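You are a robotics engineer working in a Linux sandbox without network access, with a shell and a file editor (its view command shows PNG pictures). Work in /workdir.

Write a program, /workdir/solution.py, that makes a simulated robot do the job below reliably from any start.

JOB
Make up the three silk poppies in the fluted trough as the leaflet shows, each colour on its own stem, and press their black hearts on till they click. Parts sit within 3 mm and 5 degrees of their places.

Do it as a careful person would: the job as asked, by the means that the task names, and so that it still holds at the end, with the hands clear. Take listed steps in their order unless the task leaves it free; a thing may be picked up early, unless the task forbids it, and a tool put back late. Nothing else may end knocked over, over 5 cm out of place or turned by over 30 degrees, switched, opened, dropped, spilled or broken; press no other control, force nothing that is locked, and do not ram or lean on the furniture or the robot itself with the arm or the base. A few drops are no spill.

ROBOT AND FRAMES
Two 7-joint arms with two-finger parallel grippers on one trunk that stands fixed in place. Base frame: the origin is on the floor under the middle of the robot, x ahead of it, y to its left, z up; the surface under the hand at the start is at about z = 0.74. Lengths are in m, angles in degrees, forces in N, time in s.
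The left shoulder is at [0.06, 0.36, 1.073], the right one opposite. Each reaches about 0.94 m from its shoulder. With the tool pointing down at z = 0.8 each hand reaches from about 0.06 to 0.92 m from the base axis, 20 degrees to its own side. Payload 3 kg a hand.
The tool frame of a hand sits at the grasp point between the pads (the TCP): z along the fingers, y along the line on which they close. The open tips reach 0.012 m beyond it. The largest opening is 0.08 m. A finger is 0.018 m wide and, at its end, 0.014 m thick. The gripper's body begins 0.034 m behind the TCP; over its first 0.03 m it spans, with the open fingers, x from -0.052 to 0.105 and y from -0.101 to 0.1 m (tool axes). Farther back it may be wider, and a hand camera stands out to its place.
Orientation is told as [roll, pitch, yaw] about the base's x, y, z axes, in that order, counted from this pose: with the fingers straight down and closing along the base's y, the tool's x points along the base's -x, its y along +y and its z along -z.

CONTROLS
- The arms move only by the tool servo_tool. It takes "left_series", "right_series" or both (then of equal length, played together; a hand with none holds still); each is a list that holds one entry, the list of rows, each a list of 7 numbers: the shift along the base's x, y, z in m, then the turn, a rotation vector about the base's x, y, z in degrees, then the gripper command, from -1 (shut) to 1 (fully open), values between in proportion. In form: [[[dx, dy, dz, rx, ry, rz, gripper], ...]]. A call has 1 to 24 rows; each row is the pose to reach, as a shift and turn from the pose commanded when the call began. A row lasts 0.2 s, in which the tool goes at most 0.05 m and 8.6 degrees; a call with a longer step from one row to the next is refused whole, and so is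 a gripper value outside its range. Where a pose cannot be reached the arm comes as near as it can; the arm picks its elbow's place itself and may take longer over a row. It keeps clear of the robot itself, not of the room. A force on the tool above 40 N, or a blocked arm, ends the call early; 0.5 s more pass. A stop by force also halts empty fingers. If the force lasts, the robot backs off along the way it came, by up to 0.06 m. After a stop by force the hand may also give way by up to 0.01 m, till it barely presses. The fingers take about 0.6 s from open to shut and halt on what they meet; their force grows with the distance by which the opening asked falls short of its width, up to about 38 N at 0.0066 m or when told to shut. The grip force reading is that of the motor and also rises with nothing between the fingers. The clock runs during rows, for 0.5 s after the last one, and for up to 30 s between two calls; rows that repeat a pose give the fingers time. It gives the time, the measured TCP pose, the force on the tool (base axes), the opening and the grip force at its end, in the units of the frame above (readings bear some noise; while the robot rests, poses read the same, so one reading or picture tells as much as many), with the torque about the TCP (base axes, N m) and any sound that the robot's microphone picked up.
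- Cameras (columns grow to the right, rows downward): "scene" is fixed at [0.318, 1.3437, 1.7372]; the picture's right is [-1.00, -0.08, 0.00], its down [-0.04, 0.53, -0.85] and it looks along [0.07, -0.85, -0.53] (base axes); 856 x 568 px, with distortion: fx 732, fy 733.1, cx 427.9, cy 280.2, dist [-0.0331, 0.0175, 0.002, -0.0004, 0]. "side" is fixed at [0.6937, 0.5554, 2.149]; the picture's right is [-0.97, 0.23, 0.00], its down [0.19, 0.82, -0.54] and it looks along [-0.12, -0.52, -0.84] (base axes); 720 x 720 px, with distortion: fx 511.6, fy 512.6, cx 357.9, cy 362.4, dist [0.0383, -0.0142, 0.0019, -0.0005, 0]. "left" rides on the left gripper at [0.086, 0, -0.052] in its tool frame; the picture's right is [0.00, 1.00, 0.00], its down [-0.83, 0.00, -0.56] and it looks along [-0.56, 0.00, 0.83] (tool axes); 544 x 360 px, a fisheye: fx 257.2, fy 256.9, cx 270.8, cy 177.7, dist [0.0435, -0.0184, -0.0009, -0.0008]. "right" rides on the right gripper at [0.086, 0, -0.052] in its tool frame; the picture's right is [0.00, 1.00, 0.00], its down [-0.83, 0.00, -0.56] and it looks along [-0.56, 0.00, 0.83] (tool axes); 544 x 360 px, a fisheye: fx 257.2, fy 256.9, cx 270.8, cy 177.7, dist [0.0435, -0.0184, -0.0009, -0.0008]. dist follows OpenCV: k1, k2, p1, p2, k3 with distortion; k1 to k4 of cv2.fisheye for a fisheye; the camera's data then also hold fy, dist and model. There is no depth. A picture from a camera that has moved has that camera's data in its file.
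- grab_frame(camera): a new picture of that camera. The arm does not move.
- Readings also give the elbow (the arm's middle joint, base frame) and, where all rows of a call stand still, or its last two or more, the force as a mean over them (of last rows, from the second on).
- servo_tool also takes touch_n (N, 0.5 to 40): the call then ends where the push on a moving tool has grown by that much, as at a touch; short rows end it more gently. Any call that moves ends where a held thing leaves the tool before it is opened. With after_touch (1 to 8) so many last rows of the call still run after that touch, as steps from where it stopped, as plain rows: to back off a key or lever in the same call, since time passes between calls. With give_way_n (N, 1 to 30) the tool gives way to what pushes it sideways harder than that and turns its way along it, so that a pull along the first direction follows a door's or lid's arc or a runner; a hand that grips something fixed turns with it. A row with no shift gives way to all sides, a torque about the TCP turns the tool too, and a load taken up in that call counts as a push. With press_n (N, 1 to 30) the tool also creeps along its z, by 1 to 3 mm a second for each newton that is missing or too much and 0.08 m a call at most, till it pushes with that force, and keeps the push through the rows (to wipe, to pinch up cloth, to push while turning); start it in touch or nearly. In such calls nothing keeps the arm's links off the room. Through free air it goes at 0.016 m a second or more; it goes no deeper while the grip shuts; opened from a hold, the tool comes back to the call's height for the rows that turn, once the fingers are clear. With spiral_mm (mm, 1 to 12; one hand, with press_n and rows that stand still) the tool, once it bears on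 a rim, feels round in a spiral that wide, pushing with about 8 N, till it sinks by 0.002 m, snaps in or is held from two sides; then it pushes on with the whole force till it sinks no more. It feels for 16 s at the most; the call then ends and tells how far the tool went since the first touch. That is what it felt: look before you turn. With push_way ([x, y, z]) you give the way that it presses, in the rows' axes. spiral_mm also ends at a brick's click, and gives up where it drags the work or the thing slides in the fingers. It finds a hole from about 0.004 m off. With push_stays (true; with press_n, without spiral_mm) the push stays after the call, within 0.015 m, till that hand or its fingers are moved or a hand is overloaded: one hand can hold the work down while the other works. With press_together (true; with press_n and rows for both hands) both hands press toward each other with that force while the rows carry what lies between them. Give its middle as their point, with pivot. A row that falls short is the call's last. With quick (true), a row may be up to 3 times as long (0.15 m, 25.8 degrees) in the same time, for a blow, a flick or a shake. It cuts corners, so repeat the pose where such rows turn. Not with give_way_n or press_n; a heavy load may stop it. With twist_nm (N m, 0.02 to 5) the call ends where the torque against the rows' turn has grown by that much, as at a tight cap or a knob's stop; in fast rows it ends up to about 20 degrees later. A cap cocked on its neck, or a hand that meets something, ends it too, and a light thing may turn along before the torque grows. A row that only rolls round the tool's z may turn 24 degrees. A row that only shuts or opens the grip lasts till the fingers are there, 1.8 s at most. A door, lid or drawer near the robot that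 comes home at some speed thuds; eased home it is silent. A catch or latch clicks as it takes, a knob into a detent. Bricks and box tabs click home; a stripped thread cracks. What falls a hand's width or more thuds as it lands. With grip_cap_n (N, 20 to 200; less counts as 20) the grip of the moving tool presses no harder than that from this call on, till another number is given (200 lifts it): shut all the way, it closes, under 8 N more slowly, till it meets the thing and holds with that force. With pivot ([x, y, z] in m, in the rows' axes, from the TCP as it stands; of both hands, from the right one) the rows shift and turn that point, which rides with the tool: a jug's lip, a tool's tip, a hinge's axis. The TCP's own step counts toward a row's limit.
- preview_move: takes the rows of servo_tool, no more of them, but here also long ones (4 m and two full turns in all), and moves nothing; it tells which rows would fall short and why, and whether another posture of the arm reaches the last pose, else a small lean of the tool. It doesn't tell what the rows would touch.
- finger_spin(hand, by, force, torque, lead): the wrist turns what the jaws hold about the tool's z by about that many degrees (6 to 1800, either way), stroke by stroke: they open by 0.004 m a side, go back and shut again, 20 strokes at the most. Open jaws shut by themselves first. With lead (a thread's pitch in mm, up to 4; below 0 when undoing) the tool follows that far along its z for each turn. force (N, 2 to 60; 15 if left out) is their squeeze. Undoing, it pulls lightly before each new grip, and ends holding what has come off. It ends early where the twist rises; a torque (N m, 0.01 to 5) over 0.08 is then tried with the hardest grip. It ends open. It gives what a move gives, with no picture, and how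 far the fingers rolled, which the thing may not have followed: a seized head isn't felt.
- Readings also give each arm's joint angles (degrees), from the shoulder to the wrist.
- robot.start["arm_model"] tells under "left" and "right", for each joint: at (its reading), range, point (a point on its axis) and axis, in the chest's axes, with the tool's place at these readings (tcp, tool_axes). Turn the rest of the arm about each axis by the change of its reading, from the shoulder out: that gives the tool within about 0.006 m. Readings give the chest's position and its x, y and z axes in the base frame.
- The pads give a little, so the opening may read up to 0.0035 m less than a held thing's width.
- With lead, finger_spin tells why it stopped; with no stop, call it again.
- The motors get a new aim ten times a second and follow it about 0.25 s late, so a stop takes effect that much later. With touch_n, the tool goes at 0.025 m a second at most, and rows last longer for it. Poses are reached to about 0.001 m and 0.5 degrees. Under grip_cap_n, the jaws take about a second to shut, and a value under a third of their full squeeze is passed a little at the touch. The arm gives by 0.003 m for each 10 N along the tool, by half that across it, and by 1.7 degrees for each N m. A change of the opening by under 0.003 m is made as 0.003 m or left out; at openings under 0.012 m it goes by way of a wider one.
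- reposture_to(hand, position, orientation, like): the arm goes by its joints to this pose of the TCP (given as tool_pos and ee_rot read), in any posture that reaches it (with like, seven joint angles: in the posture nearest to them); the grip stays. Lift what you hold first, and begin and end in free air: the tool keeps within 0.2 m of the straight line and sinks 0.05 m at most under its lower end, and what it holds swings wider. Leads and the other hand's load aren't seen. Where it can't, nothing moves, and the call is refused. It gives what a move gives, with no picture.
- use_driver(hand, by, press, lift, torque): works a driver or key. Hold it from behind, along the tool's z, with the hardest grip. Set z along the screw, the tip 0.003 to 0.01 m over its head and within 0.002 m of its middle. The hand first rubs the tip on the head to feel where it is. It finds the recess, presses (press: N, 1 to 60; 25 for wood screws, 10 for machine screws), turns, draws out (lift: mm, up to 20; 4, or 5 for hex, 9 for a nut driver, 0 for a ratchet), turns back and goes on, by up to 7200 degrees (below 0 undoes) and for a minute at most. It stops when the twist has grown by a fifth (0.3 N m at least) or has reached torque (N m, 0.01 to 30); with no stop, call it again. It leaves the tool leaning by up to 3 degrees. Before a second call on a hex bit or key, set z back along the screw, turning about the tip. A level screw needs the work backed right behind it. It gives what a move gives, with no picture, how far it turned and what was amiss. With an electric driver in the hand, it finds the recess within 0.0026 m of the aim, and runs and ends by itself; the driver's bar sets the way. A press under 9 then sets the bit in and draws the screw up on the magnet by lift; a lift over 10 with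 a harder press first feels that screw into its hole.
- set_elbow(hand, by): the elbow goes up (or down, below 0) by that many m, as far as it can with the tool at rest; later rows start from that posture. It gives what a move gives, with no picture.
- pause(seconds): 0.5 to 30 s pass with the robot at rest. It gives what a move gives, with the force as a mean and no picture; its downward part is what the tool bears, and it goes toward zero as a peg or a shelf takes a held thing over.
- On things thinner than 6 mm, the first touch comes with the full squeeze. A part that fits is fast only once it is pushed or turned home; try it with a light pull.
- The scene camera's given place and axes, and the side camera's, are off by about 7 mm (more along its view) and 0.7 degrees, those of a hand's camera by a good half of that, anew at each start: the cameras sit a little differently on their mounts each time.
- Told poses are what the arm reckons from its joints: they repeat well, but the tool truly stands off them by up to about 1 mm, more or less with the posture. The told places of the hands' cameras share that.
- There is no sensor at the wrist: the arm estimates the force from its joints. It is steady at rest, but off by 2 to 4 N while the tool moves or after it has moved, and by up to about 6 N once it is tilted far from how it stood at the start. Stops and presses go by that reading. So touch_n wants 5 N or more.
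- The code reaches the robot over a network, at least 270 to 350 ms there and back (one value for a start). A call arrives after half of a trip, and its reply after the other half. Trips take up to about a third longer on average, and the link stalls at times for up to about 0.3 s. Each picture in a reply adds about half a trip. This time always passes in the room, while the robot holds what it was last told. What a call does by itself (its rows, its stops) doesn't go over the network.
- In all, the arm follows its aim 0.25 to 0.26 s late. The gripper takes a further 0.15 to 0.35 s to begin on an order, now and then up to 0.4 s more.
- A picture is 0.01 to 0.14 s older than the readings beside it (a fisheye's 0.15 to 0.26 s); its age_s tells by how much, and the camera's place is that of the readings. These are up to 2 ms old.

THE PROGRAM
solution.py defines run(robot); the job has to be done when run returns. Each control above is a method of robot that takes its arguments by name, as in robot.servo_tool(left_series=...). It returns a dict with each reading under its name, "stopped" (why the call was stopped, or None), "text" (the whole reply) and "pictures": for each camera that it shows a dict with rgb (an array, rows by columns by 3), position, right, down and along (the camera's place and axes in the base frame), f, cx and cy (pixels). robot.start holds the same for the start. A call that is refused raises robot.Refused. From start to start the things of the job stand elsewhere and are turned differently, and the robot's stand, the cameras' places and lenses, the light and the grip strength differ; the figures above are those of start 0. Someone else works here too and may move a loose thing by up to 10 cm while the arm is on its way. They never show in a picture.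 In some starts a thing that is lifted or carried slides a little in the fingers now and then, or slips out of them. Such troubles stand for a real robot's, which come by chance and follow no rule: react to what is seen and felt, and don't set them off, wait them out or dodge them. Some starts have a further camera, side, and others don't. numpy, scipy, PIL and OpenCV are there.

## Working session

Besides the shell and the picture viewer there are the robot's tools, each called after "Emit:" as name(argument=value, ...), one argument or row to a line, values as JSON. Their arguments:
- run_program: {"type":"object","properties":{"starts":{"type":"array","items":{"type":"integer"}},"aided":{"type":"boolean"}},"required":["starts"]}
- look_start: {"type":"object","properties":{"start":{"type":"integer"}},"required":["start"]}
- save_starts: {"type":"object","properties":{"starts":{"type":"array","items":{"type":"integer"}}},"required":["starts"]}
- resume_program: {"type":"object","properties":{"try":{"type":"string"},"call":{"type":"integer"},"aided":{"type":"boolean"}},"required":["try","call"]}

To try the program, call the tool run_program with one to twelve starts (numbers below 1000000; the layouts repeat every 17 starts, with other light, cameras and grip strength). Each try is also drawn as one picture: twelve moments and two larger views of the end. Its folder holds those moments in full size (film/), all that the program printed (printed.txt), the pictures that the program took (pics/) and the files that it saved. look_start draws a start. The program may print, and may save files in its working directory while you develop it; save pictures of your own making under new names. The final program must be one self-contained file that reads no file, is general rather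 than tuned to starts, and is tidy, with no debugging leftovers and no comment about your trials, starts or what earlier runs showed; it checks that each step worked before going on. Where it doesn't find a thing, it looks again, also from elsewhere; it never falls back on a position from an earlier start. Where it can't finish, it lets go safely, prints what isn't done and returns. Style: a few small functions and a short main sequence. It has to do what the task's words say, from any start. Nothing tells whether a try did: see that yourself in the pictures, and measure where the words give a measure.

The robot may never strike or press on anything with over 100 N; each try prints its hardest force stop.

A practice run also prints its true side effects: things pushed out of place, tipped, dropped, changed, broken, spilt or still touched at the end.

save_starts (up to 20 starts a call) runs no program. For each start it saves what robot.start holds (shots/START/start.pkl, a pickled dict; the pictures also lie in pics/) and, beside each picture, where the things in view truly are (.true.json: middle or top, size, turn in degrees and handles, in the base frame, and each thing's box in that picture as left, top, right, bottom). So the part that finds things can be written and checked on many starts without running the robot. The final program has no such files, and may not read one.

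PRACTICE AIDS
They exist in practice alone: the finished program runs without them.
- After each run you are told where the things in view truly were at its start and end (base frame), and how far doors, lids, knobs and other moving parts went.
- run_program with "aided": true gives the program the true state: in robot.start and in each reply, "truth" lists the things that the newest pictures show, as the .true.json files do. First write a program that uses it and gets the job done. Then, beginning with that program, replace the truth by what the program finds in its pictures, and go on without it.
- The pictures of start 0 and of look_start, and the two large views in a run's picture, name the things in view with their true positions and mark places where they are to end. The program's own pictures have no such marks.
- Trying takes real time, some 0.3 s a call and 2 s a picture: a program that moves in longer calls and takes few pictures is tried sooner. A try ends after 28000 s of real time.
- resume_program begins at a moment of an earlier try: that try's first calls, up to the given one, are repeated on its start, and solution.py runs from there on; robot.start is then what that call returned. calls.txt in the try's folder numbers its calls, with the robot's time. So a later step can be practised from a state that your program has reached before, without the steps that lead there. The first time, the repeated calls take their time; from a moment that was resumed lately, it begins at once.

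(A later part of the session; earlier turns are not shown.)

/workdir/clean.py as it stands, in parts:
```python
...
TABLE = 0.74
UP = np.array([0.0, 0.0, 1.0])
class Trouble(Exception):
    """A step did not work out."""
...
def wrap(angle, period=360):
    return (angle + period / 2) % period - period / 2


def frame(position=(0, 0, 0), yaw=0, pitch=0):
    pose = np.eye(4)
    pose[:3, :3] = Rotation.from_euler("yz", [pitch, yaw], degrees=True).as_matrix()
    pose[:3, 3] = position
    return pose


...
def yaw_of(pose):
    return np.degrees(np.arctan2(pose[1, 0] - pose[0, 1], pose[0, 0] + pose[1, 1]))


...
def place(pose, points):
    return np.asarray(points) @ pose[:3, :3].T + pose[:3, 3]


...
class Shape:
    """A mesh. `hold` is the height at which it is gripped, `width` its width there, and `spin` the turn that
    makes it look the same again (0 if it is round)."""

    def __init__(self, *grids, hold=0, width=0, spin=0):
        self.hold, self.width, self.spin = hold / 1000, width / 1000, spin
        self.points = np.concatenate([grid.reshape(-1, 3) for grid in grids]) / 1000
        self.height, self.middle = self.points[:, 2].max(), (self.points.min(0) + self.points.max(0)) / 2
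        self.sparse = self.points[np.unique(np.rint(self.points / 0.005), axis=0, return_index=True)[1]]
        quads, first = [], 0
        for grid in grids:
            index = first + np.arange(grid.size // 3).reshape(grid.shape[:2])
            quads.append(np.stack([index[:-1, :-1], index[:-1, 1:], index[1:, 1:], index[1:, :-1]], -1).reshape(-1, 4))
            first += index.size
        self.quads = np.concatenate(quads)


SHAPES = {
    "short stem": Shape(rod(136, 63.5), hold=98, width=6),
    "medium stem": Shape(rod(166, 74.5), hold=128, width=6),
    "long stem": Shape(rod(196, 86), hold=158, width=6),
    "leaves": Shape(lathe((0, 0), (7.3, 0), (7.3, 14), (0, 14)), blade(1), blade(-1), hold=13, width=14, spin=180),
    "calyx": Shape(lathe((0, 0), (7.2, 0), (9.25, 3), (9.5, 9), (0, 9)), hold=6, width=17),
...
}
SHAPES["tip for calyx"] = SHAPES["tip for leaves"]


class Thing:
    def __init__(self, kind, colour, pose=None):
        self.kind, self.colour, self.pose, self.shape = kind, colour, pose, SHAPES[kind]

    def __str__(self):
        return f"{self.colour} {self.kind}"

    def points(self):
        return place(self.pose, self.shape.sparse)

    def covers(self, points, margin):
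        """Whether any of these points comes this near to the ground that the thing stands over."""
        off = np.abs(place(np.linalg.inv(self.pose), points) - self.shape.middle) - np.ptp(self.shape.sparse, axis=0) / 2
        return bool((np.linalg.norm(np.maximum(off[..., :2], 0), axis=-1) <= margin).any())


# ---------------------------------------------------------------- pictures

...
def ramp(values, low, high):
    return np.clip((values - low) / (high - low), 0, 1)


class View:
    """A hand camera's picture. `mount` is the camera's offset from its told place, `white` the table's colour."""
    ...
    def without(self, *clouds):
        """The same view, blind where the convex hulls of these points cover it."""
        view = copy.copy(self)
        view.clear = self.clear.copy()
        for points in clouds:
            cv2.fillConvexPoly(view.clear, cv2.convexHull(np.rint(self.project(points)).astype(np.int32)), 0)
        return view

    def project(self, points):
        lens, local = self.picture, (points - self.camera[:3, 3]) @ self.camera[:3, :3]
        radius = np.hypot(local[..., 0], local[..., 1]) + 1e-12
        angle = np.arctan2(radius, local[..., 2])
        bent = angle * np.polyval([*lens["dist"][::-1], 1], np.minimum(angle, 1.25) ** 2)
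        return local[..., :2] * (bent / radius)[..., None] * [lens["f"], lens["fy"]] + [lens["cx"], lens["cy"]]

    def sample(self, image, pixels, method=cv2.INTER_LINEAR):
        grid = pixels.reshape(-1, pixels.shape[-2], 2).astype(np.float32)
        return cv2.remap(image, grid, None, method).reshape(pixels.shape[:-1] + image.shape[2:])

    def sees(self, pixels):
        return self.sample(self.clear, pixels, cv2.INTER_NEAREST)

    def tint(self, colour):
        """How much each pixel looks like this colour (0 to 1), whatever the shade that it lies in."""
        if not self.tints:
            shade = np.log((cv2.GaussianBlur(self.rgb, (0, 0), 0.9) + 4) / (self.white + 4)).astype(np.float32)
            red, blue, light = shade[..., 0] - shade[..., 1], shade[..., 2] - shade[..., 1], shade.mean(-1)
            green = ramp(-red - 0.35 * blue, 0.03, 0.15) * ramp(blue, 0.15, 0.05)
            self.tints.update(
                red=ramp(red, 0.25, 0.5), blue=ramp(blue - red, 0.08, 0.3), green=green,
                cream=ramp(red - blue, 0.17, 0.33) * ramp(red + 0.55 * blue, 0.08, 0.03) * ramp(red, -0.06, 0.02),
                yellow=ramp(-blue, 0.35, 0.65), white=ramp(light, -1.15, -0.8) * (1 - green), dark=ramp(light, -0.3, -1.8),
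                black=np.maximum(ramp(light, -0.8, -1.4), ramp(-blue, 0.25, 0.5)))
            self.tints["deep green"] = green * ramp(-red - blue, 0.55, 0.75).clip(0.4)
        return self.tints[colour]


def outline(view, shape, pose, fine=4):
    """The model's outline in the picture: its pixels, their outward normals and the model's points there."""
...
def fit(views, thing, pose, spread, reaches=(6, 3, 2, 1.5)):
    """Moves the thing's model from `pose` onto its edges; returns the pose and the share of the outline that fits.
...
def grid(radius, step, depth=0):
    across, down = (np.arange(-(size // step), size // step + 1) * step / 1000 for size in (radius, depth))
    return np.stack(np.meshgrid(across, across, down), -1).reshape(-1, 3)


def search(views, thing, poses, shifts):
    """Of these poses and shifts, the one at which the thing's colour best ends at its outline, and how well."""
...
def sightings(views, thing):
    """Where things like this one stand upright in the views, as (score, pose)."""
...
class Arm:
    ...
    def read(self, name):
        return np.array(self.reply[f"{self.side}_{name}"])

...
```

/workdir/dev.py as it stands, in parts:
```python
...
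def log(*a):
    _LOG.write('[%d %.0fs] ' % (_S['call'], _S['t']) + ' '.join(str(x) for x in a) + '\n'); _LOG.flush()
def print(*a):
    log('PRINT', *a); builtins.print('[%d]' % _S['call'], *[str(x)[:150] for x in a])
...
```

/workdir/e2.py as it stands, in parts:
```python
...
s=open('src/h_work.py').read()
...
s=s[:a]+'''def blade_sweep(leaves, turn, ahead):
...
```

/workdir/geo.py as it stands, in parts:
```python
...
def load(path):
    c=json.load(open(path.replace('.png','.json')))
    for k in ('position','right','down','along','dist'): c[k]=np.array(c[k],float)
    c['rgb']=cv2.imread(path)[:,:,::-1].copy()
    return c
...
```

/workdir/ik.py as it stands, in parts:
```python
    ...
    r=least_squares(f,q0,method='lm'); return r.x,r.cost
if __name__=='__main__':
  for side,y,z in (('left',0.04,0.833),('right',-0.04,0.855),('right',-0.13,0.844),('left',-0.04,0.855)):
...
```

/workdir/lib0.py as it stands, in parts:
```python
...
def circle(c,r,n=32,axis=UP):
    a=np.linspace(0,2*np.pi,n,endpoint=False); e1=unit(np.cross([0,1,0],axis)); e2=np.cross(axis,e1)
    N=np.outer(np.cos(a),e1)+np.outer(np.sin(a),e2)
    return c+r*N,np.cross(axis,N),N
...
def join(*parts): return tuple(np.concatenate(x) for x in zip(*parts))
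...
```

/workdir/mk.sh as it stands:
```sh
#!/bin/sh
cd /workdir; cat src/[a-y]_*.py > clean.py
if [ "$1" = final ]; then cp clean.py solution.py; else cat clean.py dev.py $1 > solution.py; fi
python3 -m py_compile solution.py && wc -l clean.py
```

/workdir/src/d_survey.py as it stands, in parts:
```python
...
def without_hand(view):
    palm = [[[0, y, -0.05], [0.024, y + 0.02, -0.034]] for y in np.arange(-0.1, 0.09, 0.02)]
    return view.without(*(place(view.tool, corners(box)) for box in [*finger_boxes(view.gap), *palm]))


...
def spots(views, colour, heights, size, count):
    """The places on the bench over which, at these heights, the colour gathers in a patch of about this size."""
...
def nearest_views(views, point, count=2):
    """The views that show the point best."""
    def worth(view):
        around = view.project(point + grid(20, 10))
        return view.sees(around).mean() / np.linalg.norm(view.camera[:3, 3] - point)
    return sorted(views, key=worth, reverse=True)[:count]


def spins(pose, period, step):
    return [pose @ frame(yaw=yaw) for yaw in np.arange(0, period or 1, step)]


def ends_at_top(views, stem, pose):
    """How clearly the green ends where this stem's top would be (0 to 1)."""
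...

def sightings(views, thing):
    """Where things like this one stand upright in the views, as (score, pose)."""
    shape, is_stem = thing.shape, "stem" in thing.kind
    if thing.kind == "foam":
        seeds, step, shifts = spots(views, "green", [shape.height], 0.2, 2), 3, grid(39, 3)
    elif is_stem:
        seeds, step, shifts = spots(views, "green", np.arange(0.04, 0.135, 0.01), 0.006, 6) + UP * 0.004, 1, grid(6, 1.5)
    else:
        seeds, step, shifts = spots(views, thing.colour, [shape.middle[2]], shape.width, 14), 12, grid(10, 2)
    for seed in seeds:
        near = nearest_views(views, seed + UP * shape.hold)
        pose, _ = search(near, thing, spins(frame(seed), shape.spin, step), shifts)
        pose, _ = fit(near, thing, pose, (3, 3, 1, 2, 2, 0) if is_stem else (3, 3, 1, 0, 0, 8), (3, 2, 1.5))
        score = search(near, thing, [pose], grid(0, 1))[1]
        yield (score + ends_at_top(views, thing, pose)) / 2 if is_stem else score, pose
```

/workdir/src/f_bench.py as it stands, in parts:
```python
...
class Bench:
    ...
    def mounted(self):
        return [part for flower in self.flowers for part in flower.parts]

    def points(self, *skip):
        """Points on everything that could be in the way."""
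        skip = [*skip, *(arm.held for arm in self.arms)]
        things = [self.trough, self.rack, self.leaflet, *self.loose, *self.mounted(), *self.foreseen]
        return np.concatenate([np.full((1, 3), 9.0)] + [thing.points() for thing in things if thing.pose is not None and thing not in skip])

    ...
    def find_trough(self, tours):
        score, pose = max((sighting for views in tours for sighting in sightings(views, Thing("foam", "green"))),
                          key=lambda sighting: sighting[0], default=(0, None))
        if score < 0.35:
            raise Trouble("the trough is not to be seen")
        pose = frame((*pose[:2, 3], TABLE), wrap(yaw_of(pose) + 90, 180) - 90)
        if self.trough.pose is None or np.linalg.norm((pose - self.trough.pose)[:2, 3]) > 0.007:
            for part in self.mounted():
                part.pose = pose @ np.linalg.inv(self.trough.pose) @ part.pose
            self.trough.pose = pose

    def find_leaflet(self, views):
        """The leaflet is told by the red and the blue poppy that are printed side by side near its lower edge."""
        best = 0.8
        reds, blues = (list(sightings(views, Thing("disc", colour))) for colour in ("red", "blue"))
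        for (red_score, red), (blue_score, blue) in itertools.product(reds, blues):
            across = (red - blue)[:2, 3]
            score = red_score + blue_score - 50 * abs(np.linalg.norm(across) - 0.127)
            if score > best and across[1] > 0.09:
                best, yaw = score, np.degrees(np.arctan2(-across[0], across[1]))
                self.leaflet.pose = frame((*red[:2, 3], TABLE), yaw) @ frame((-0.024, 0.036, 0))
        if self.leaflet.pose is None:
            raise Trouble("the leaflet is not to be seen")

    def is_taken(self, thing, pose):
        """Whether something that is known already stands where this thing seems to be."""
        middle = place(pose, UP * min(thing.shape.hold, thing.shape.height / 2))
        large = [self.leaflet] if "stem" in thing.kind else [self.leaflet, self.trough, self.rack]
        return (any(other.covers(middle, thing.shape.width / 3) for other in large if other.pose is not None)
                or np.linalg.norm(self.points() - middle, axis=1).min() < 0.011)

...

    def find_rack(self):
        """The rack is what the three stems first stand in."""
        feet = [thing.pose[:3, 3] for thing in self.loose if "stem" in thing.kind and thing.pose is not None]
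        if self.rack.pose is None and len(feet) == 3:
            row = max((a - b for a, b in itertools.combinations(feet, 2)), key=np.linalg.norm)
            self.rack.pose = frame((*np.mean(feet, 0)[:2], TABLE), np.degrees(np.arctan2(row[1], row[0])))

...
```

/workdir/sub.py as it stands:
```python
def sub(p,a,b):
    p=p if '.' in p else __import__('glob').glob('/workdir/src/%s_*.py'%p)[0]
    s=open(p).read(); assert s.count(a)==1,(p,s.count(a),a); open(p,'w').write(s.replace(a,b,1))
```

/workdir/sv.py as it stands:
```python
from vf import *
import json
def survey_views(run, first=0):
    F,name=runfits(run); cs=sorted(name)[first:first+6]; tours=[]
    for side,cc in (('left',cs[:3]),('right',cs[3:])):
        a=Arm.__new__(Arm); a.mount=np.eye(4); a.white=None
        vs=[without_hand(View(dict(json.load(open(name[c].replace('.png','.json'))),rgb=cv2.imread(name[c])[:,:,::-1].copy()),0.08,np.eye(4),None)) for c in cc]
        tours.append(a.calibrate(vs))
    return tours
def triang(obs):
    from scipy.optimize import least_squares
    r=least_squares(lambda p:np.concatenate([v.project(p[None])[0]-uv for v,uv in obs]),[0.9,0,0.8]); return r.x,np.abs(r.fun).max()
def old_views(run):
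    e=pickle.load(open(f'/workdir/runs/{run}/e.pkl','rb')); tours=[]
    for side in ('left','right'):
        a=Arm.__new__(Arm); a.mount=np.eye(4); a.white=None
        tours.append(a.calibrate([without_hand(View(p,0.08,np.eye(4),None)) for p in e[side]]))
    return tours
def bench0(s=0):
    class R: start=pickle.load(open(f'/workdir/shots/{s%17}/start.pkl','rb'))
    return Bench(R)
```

Emit:
run_program(
  starts=[2,8,11,15],
  aided=true,
)

```text
start 2: the program ran to its end; ended at 479 s after 276 calls; force stops 0; side effects: poppy heart0 on the floor; picture: runs/033_start2/film.png
truly, at the start (base frame, m): fluted trough middle [0.777, -0.034, 0.767], turned -91.0 degrees; short stem middle [0.86, 0.198, 0.812], turned -90.0 degrees; leaf pair middle [0.8, 0.159, 0.748], turned -62.0 degrees; flower calyx middle [0.709, 0.18, 0.744], turned -92.0 degrees; wide petal ring middle [0.84, -0.313, 0.748], turned -72.0 degrees; small petal cup middle [0.672, -0.437, 0.751], turned -42.0 degrees; long stem middle [0.86, 0.299, 0.842], turned -90.0 degrees; leaf pair middle [0.745, 0.275, 0.748], turned -5.0 degrees; flower calyx middle [0.589, 0.167, 0.744], turned -13.0 degrees; wide petal ring middle [0.785, -0.446, 0.748], turned -54.0 degrees; small petal cup middle [0.622, -0.138, 0.751], turned -49.0 degrees; medium stem middle [0.86, 0.247, 0.827], turned -90.0 degrees; leaf pair middle [0.873, 0.38, 0.748], turned -3.0 degrees; flower calyx middle [0.811, 0.26, 0.744], turned -11.0 degrees; wide petal ring middle [0.77, -0.206, 0.748], turned -11.0 degrees; small petal cup middle [0.666, -0.284, 0.751], turned 6.0 degrees
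truly, at the end (base frame, m): 
calls 276 sim 478.1 real 454

start 8: the program ran to its end; ended at 443 s after 271 calls; force stops 0; side effects: poppy stem1 on the floor; picture: runs/033_start8/film.png
truly, at the start (base frame, m): fluted trough middle [0.75, -0.033, 0.767], turned -103.0 degrees; short stem middle [0.86, 0.198, 0.812], turned -90.0 degrees; leaf pair middle [0.765, 0.154, 0.748], turned -70.0 degrees; flower calyx middle [0.582, 0.125, 0.744], turned -60.0 degrees; wide petal ring middle [0.887, -0.284, 0.748], turned -107.0 degrees; small petal cup middle [0.584, -0.434, 0.751], turned -87.0 degrees; long stem middle [0.86, 0.299, 0.842], turned -90.0 degrees; leaf pair middle [0.786, 0.241, 0.748], turned -33.0 degrees; flower calyx middle [0.682, 0.129, 0.744], turned -10.0 degrees; wide petal ring middle [0.867, -0.455, 0.748], turned -25.0 degrees; small petal cup middle [0.596, -0.165, 0.751], turned -7.0 degrees; medium stem middle [0.86, 0.247, 0.827], turned -90.0 degrees; leaf pair middle [0.744, 0.382, 0.748], turned 7.0 degrees; flower calyx middle [0.721, 0.298, 0.744], turned 8.0 degrees; wide petal ring middle [0.778, -0.217, 0.748], turned 11.0 degrees; small petal cup middle [0.8, -0.375, 0.751], turned 37.0 degrees
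truly, at the end (base frame, m): 
calls 271 sim 442.3 real 438

start 11: the program ran to its end; ended at 428 s after 251 calls; force stops 0; side effects: poppy heart1 on the floor; picture: runs/033_start11/film.png
truly, at the start (base frame, m): fluted trough middle [0.725, -0.049, 0.767], turned -79.0 degrees; short stem middle [0.86, 0.198, 0.812], turned -90.0 degrees; leaf pair middle [0.757, 0.166, 0.748], turned -80.0 degrees; flower calyx middle [0.611, 0.113, 0.744], turned -100.0 degrees; wide petal ring middle [0.754, -0.317, 0.748], turned -89.0 degrees; small petal cup middle [0.584, -0.414, 0.751], turned -53.0 degrees; long stem middle [0.86, 0.299, 0.842], turned -90.0 degrees; leaf pair middle [0.772, 0.251, 0.748], turned -27.0 degrees; flower calyx middle [0.658, 0.138, 0.744], turned -55.0 degrees; wide petal ring middle [0.812, -0.432, 0.748], turned -48.0 degrees; small petal cup middle [0.596, -0.16, 0.751], turned -67.0 degrees; medium stem middle [0.86, 0.247, 0.827], turned -90.0 degrees; leaf pair middle [0.682, 0.392, 0.748], turned 34.0 degrees; flower calyx middle [0.639, 0.316, 0.744], turned 3.0 degrees; wide petal ring middle [0.801, -0.235, 0.748], turned -21.0 degrees; small petal cup middle [0.712, -0.245, 0.751], turned 15.0 degrees
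truly, at the end (base frame, m): fluted trough middle [0.725, -0.049, 0.767], turned -79.0 degrees; short stem middle [0.838, 0.111, 0.746], turned -106.0 degrees; leaf pair middle [0.738, 0.127, 0.747], turned -151.0 degrees; flower calyx middle [0.95, 0.164, 0.744], turned -152.0 degrees; wide petal ring middle [0.732, -0.268, 0.76], turned 112.0 degrees; small petal cup middle [0.627, -0.411, 0.751], turned -69.0 degrees; long stem middle [0.624, 0.285, 0.746], turned 106.0 degrees; leaf pair middle [0.707, 0.279, 0.747], turned 2.0 degrees; flower calyx middle [0.644, 0.141, 0.744], turned -49.0 degrees; wide petal ring middle [0.617, -0.429, 0.761], turned 126.0 degrees; small petal cup middle [0.674, -0.196, 0.753], turned 37.0 degrees; medium stem middle [0.835, 0.388, 0.746], turned 156.0 degrees; leaf pair middle [0.622, 0.334, 0.748], turned -147.0 degrees; flower calyx middle [0.639, 0.316, 0.744], turned 3.0 degrees; wide petal ring middle [0.752, -0.26, 0.748], turned -12.0 degrees; small petal cup middle [0.684, -0.237, 0.753], turned 17.0 degrees
calls 251 sim 426.9 real 415

start 15: the program ran to its end; ended at 471 s after 272 calls; force stops 0; side effects: poppy calyx2 on the floor; picture: runs/033_start15/film.png
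truly, at the start (base frame, m): fluted trough middle [0.736, -0.034, 0.767], turned -77.0 degrees; short stem middle [0.86, 0.198, 0.812], turned -90.0 degrees; leaf pair middle [0.755, 0.148, 0.748], turned -63.0 degrees; flower calyx middle [0.592, 0.079, 0.744], turned -50.0 degrees; wide petal ring middle [0.81, -0.314, 0.748], turned -86.0 degrees; small petal cup middle [0.782, -0.45, 0.751], turned -76.0 degrees; long stem middle [0.86, 0.299, 0.842], turned -90.0 degrees; leaf pair middle [0.771, 0.249, 0.748], turned -24.0 degrees; flower calyx middle [0.668, 0.141, 0.744], turned -8.0 degrees; wide petal ring middle [0.875, -0.449, 0.748], turned -51.0 degrees; small petal cup middle [0.601, -0.228, 0.751], turned -35.0 degrees; medium stem middle [0.86, 0.247, 0.827], turned -90.0 degrees; leaf pair middle [0.76, 0.315, 0.748], turned -26.0 degrees; flower calyx middle [0.635, 0.3, 0.744], turned 4.0 degrees; wide petal ring middle [0.791, -0.234, 0.748], turned 14.0 degrees; small petal cup middle [0.682, -0.326, 0.751], turned 1.0 degrees
truly, at the end (base frame, m): 
calls 272 sim 470.3 real 460
```

```bash
cd /workdir && ./mk.sh && python3 - <<'EOF'
import pickle,glob,collections,numpy as np,cv2
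ims=[]
first=True
for r in sorted(glob.glob('runs/033_*')):
    D=pickle.load(open(r+'/drop.pkl','rb')); T={}
    for side,p,tr in D['rec']:
        for t in tr or []:
            if first: print(t); first=False
            T[(t['name'],tuple(np.round(t['centre'],3)))]=t
    by=collections.defaultdict(list)
    for t in T.values(): by[t['name']].append('(%.2f,%.2f z%.1f t%s)'%(*t['centre'][:2],1000*t['centre'][2]-740,t.get('tilt')))
    print(r, 'drops',open(r+'/log.txt').read().count('DROPPED'))
    for k,v in by.items():
        if 'trough' not in k: print('   ',k,*v)
    ims.append(np.hstack([D['rec'][i][1]['rgb'][::-1,::-1,::-1] for i in (2,0,4)]))
cv2.imwrite('v/o.png',np.vstack(ims))
EOF
```

```text
1257 clean.py
{'name': 'fluted trough', 'centre': [0.725, -0.049, 0.767], 'size': [0.248, 0.068, 0.054], 'yaw': -79.0, 'tilt': 0, 'foot_top_z': [0.74, 0.794]}
runs/033_start11 drops 14
    short stem (0.84,0.11 z6.0 t88)
    leaf pair (0.74,0.13 z7.0 t90) (0.71,0.28 z7.0 t90) (0.62,0.33 z8.0 t156)
    flower calyx (0.95,0.16 z4.0 t180) (0.64,0.14 z4.0 t0) (0.64,0.32 z4.0 t0)
    wide petal ring (0.73,-0.27 z20.0 t151) (0.62,-0.43 z21.0 t151) (0.75,-0.26 z8.0 t0)
    small petal cup (0.63,-0.41 z11.0 t0) (0.67,-0.20 z13.0 t46) (0.68,-0.24 z13.0 t46)
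    long stem (0.62,0.28 z6.0 t92)
    medium stem (0.83,0.39 z6.0 t90)
runs/033_start15 drops 16
runs/033_start2 drops 17
runs/033_start8 drops 17
```

View /workdir/v/o.png

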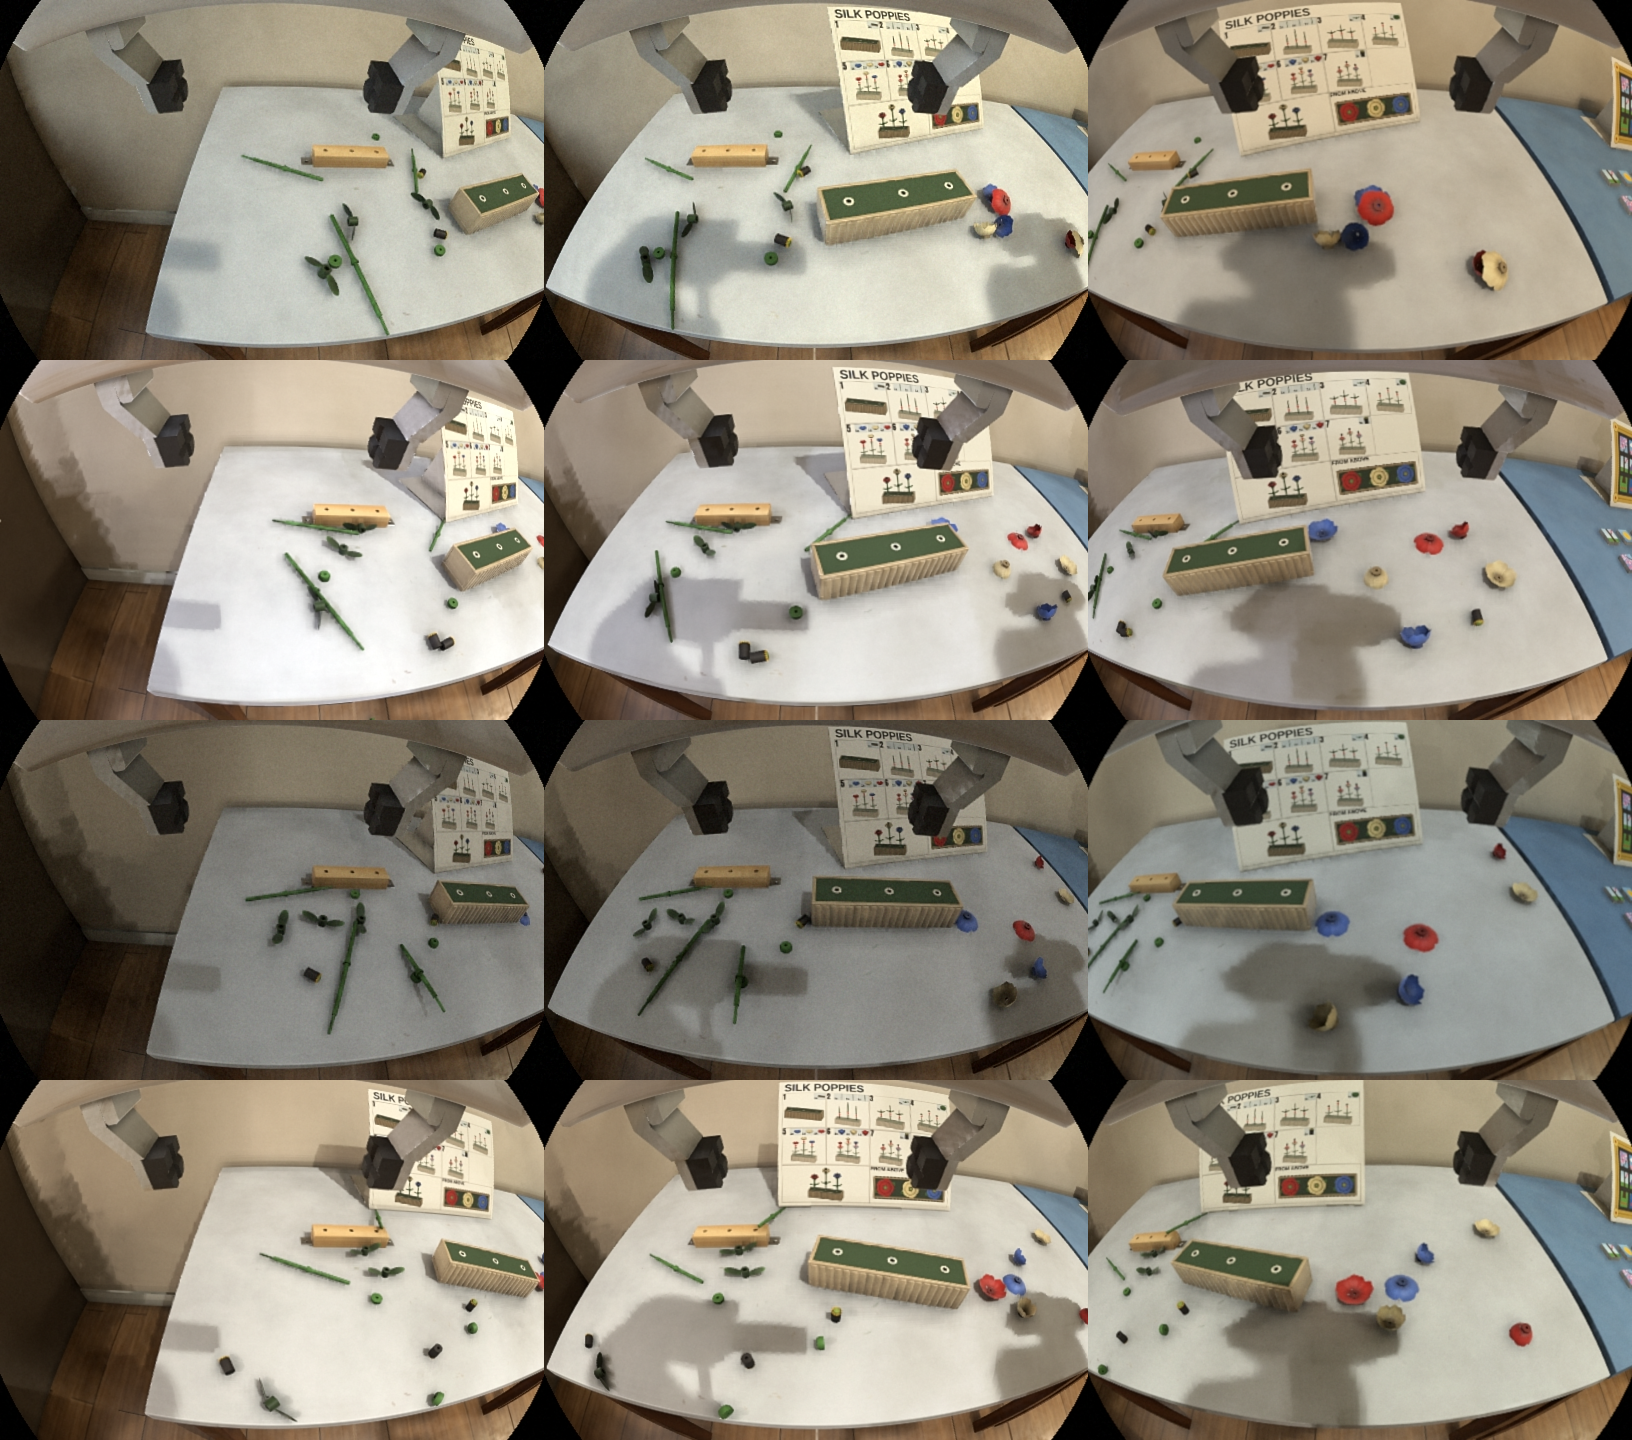

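```bash
cd /workdir && cat > t16.py <<'EOF'
from sv import *
for run in ('028_start208','028_start215','028_start205','024_start6','024_start9','028_start212'):
    T=survey_views(run); v=T[0][1]
    sh=np.log((cv2.GaussianBlur(v.rgb,(0,0),0.9)+4)/(v.white+4)); red,blue,light=sh[...,0]-sh[...,1],sh[...,2]-sh[...,1],sh.mean(-1)
    fl=v.project(np.array([[x,y,0.74] for x in (0.5,0.515,0.53) for y in np.arange(0.05,0.45,0.02)])); fl=fl[v.sees(fl[None])[0]>0]
    q=lambda px:' '.join('%s %s'%(n,np.round(np.percentile(v.sample(im.astype(np.float32),px[None]),[10,50,90]),2)) for n,im in (('red',red),('blue',blue),('light',light)))
    print(run,'floor',q(fl) if len(fl) else None)
    S=sorted(sightings(T[0],Thing('heart','black')),key=lambda s:-s[0])
    print('   ',[(round(s,2),np.round(p[:2,3],3).tolist()) for s,p in S[:5]])
    H=[p for s,p in S[:2]]
    print('    crown',q(np.concatenate([v.project(place(p,grid(3,1.5)+UP*0.022)) for p in H])))
    print('    body ',q(np.concatenate([v.project(place(p,grid(2,1)+UP*0.003)) for p in H])))
EOF
python3 t16.py
```

```text
028_start208 floor red [0.01 0.17 0.28] blue [-0.33 -0.14  0.01] light [-1.18 -0.66 -0.11]
    [(np.float64(0.5), [0.569, 0.174]), (np.float64(0.45), [0.579, 0.33]), (np.float64(0.45), [0.679, -0.377]), (np.float64(0.42), [0.561, 0.245]), (np.float64(0.41), [0.801, 0.277])]
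    crown red [-0.08 -0.04 -0.01] blue [-0.65 -0.61 -0.53] light [-0.52 -0.43 -0.37]
    body  red [0.08 0.14 0.16] blue [-0.64 -0.56 -0.4 ] light [-1.34 -0.98 -0.7 ]
028_start215 floor red [0.   0.02 0.23] blue [-0.26 -0.01  0.01] light [-1.24 -0.28 -0.16]
    [(np.float64(0.75), [0.634, 0.2]), (np.float64(0.73), [0.588, 0.203]), (np.float64(0.69), [0.565, 0.146]), (np.float64(0.49), [0.636, 0.315]), (np.float64(0.49), [0.774, 0.252])]
    crown red [-0.1  -0.06 -0.  ] blue [-0.71 -0.64 -0.59] light [-0.74 -0.63 -0.56]
    body  red [0.07 0.14 0.16] blue [-0.67 -0.52 -0.12] light [-1.82 -1.47 -0.99]
028_start205 floor red [0.02 0.05 0.28] blue [-0.34 -0.04 -0.  ] light [-0.96 -0.4  -0.11]
    [(np.float64(0.68), [0.572, 0.226]), (np.float64(0.66), [0.572, 0.079]), (np.float64(0.66), [0.581, 0.335]), (np.float64(0.48), [0.647, 0.251]), (np.float64(0.46), [0.721, 0.172])]
    crown red [-0.1  -0.06 -0.01] blue [-0.67 -0.61 -0.52] light [-0.61 -0.49 -0.36]
    body  red [0.02 0.13 0.18] blue [-0.72 -0.56 -0.12] light [-1.74 -1.21 -0.72]
024_start6 floor red [0.   0.22 0.28] blue [-0.32 -0.18  0.01] light [-1.33 -0.75 -0.2 ]
    [(np.float64(0.56), [0.593, 0.246]), (np.float64(0.52), [0.571, 0.277]), (np.float64(0.49), [0.599, 0.045]), (np.float64(0.48), [0.651, -0.273]), (np.float64(0.47), [0.79, 0.398])]
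    crown red [-0.1  -0.06  0.01] blue [-0.67 -0.62 -0.51] light [-0.63 -0.54 -0.48]
    body  red [0.01 0.11 0.15] blue [-0.67 -0.62 -0.51] light [-1.32 -0.89 -0.7 ]
024_start9 floor red [0.   0.17 0.27] blue [-0.32 -0.12  0.01] light [-0.95 -0.65 -0.06]
    [(np.float64(0.54), [0.619, 0.212]), (np.float64(0.52), [0.641, 0.331]), (np.float64(0.49), [0.672, 0.214]), (np.float64(0.48), [0.575, 0.148]), (np.float64(0.46), [0.745, 0.14])]
    crown red [-0.07 -0.02  0.02] blue [-0.68 -0.61 -0.38] light [-0.84 -0.58 -0.45]
    body  red [0.12 0.16 0.18] blue [-0.64 -0.44 -0.18] light [-1.89 -1.57 -0.96]
028_start212 floor red [0.02 0.18 0.28] blue [-0.34 -0.12 -0.01] light [-1.01 -0.72 -0.25]
    [(np.float64(0.79), [0.637, 0.151]), (np.float64(0.74), [0.607, 0.312]), (np.float64(0.73), [0.613, 0.055]), (np.float64(0.57), [0.684, 0.128]), (np.float64(0.53), [0.723, 0.297])]
    crown red [-0.09 -0.05  0.  ] blue [-0.74 -0.69 -0.63] light [-0.64 -0.52 -0.47]
    body  red [0.11 0.15 0.17] blue [-0.61 -0.35 -0.12] light [-1.79 -1.71 -1.22]
```

```bash
cd /workdir
cat > e4.py <<'EOF'
from sub import sub
sub('b','''    makes it look the same again (0 if it is round)."""

    def __init__(self, *grids, hold=0, width=0, spin=0):
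        self.hold, self.width, self.spin = hold / 1000, width / 1000, spin
''','''    makes it look the same again (0 if it is round). One that has fallen over is `righted` by a `turn` about its y."""

    def __init__(self, *grids, hold=0, width=0, spin=0):
        self.grids, self.hold, self.width, self.spin = grids, hold / 1000, width / 1000, spin
        self.turn, self.righted = 0, None
''')
sub('b','''SHAPES["tip for calyx"] = SHAPES["tip for leaves"]

''','''SHAPES["tip for calyx"] = SHAPES["tip for leaves"]


def fallen(kind, fall, turn, hold, width):
    """A part as it lies on the table when it has tipped over by `fall` degrees, to be gripped `hold` mm up its axis."""
    def tipped(angle, least):
        grids = [place(frame(pitch=angle) @ frame(yaw=90 * (kind == "leaves")), grid - hold * UP) for grid in SHAPES[kind].grids]
        height = max(least, *(-grid[..., 2].min() for grid in grids))
        return Shape(*(grid + height * UP for grid in grids), hold=height, width=width, spin=360 if angle % 180 else SHAPES[kind].spin)
    shape = tipped(fall, 0)
    shape.turn, shape.righted = turn, tipped(fall - turn, 18)
    return shape


FALLEN = {kind: [fallen(kind, fall, turn, hold, width) for fall, turn in falls] for kind, hold, width, *falls in [
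    ("short stem", 90, 6, (90, 90)), ("medium stem", 95, 6, (90, 90)), ("long stem", 105, 6, (90, 90)),
    ("leaves", 15.7, 70, (90, 80), (156, 70)), ("calyx", 6, 18, (92, 80), (180, 85)), ("ring", 14, 55.5, (180, 90)),
    ("cup", 19, 37, (46, 46), (180, 90)), ("heart", 14, 14, (90, 82))]}

''')
sub('b','''class Thing:
    def __init__(self, kind, colour, pose=None):
        self.kind, self.colour, self.pose, self.shape = kind, colour, pose, SHAPES[kind]
''','''class Thing:
    """`upset` is set while it isn't sure that the thing stands upright."""

    def __init__(self, kind, colour, pose=None, shape=None):
        self.kind, self.colour, self.pose, self.shape, self.upset = kind, colour, pose, shape or SHAPES[kind], False
''')
sub('c','''            self.tints["deep green"] =''','''            self.tints["gold"] = ramp(-blue, 0.3, 0.5) * ramp(np.abs(red + 0.02), 0.22, 0.12)
            self.tints["deep green"] =''')
s=open('src/d_survey.py').read()
s=s[:s.index('def sightings(')]+'''def crowned(views, heart, pose):
    """How clearly the yellow top of this heart shows in the best of the views (0 to 1)."""
    crown = place(pose, heart.shape.grids[0][-3:].reshape(-1, 3) / 1000)
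    return max(np.sort(view.sample(view.tint("gold"), view.project(crown)))[-25:].mean() for view in views)


def seeds(views, thing):
    """The places at which a thing like this one may be."""
    shape = thing.shape
    if thing.kind == "foam":
        return spots(views, "green", [shape.height], 0.2, 2)
    if "stem" in thing.kind and not shape.turn:
        return spots(views, "green", np.arange(0.04, 0.135, 0.01), 0.006, 6) + UP * 0.004
    colours = ("gold", "black") if thing.kind == "heart" else (thing.colour,)
    return np.concatenate([spots(views, colour, [shape.middle[2]], min(SHAPES[thing.kind].width, shape.width), 14) for colour in colours])


def lay_over(views, thing, seed):
    """The pose in which the thing, standing or lying near the seed, best matches the views, and how well."""
    shape, is_stem = thing.shape, "stem" in thing.kind
    step, shifts = (3, grid(39, 3)) if thing.kind == "foam" else (3, grid(6, 1.5)) if is_stem else (12, grid(10, 2))
    pose, _ = search(views, thing, spins(frame(seed), shape.spin, step), shifts)
    for _ in range(2 if is_stem and shape.turn else 0):
        pose, _ = fit(views, thing, pose, (3, 3, 0, 0, 0, 3), (4, 2))
        pose, _ = search(views, thing, spins(pose, 360, 180), np.outer(np.arange(-0.11, 0.11, 0.002), pose[:3, 0]))
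    pose, share = fit(views, thing, pose, (3, 3, 1, 2, 2, 0) if is_stem and not shape.turn else (3, 3, 1, 0, 0, 8), (3, 2, 1.5))
    return pose, search(views, thing, [pose], grid(0, 1))[1], share


def sightings(views, thing):
    """Where things like this one are in the views, as (score, thing)."""
    for seed in seeds(views, thing):
        pose, score, _ = lay_over(nearest_views(views, seed + UP * thing.shape.hold), thing, seed)
        if thing.kind == "heart":
            score = 0.7 * score + 0.3 * crowned(views, thing, pose)
        elif "stem" in thing.kind and not thing.shape.turn:
            score = (score + ends_at_top(views, thing, pose)) / 2
        yield score, Thing(thing.kind, thing.colour, pose, thing.shape)


def attitudes(thing):
    """The thing in each of the ways in which it can come to rest."""
    return [Thing(thing.kind, thing.colour, thing.pose, shape) for shape in (SHAPES[thing.kind], *FALLEN[thing.kind])]
'''
open('src/d_survey.py','w').write(s)
sub('f','''        score, pose = max((sighting for views in tours for sighting in sightings(views, Thing("foam", "green"))),
                          key=lambda sighting: sighting[0], default=(0, None))
        if score < 0.35:
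            raise Trouble("the trough is not to be seen")
        pose = frame((*pose[:2, 3], TABLE), wrap(yaw_of(pose) + 90, 180) - 90)
        if self.trough.pose is None or np.linalg.norm((pose - self.trough.pose)[:2, 3]) > 0.007:
            for part in self.mounted():
                part.pose = pose @ np.linalg.inv(self.trough.pose) @ part.pose
            self.trough.pose = pose
''','''        score, foam = max((sighting for views in tours for sighting in sightings(views, Thing("foam", "green"))),
                          key=lambda sighting: sighting[0], default=(0, None))
        if score < 0.35:
            raise Trouble("the trough is not to be seen")
        pose = frame((*foam.pose[:2, 3], TABLE), wrap(yaw_of(foam.pose) + 90, 180) - 90)
        if self.trough.pose is None or np.linalg.norm((pose - self.trough.pose)[:2, 3]) > 0.007:
            self.move_trough(pose)

    def move_trough(self, pose):
        for part in self.mounted():
            part.pose = pose @ np.linalg.inv(self.trough.pose) @ part.pose
        self.trough.pose = pose
''')
sub('f','across = (red - blue)[:2, 3]','across = (red.pose - blue.pose)[:2, 3]')
sub('f','frame((*red[:2, 3], TABLE), yaw)','frame((*red.pose[:2, 3], TABLE), yaw)')
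s=open('src/f_bench.py').read()
a=s.index('    def is_taken('); b=s.index('    def find_rack(')
s=s[:a]+'''    def is_taken(self, thing):
        """Whether something that is known already stands where this thing seems to be."""
        middle = place(thing.pose, UP * min(thing.shape.hold, thing.shape.height / 2))
        large = [self.leaflet] if middle[2] > TABLE + 0.05 else [self.leaflet, self.trough, self.rack]
        return (any(other.covers(middle, SHAPES[thing.kind].width / 3) for other in large if other.pose is not None)
                or np.linalg.norm(self.points() - middle, axis=1).min() < 0.011)

    def find_loose(self, tours):
        """Gives each loose thing the best sighting of its kind that nothing else accounts for.
        Once the work has begun, parts may also have fallen over."""
        tours = [[view.without(*(part.points() for part in self.mounted())) for view in views] for views in tours]
        begun = self.rack.pose is not None
        for thing in self.loose:
            thing.pose = None
        for _, alike in itertools.groupby(self.loose, str):
            alike = list(alike)
            models, upset = attitudes(alike[0])[:None if begun else 1], any(thing.upset for thing in alike)
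            found = [sighting for views in tours for model in models for sighting in sightings(views, model)]
            for score, seen in sorted(found, key=lambda sighting: -sighting[0]):
                if alike and score > 0.45 and not self.is_taken(seen):
                    thing = alike.pop()
                    thing.pose, thing.shape, thing.upset = seen.pose, seen.shape, upset or bool(seen.shape.turn)
            self.find_rack()

'''+s[b:]
open('src/f_bench.py','w').write(s)
EOF
python3 e4.py; cat > t17.py <<'EOF'
from sv import *
import time
def drop_tours(s,k=0):
    D=pickle.load(open(f'runs/033_start{s}/drop.pkl','rb')); rec=D['rec'][6*k:6*k+6]
    b=bench0(s); b.trough.pose,b.rack.pose,b.leaflet.pose=D['fixed']
    return b,[[without_hand(View(p,0.08,*D['cal'][i])) for _,p,_ in rec[3*i:3*i+3]] for i in (0,1)]
def drawall(b,v,z=2):
    im=cv2.resize((255*(v.rgb/255)**0.7).astype(np.uint8)[:,:,::-1],None,fx=z,fy=z,interpolation=cv2.INTER_CUBIC).copy(); lab=[]
    for t in b.loose:
        if t.pose is None: continue
        c=v.project(t.pose[None,:3,3])[0]
        if not v.sees(c[None,None])[0,0]: continue
        px,_,_=outline(v,t.shape,t.pose)
        for u,w in px[::2]*z+z/2: cv2.circle(im,(int(u),int(w)),0,(255,0,255),-1)
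        lab.append((t.kind[:2]+(str(1+FALLEN[t.kind].index(t.shape)) if t.shape.turn else ''),c*z))
    im=im[::-1,::-1].copy()
    for l,c in lab: cv2.putText(im,l,(int(im.shape[1]-c[0])+14,int(im.shape[0]-c[1])+4),0,0.5,(0,0,220),1)
    return im[150:]
if __name__=='__main__':
    for s in map(int,sys.argv[1:]):
        b,T=drop_tours(s); t0=time.time(); b.find_loose(T); print(s,round(time.time()-t0),'missing',[str(t) for t in b.loose if t.pose is None],flush=True)
        cv2.imwrite(f'v/d{s}.png',np.hstack([drawall(b,T[0][1])[:,:900],drawall(b,T[1][1])[:,300:1000]]))
EOF
export OMP_NUM_THREADS=1; (timeout 560 python3 t17.py 2 8 & timeout 560 python3 t17.py 11 15; wait); python3 -c "
import cv2,numpy as np
cv2.imwrite('v/o.png',np.vstack([cv2.imread(f'v/d{s}.png') for s in (2,8,11,15)]))"
```

```text
2 55 missing ['green calyx', 'black heart']
11 57 missing ['blue ring', 'cream cup', 'red cup', 'black heart', 'black heart']
8 55 missing ['green long stem']
15 56 missing []
```

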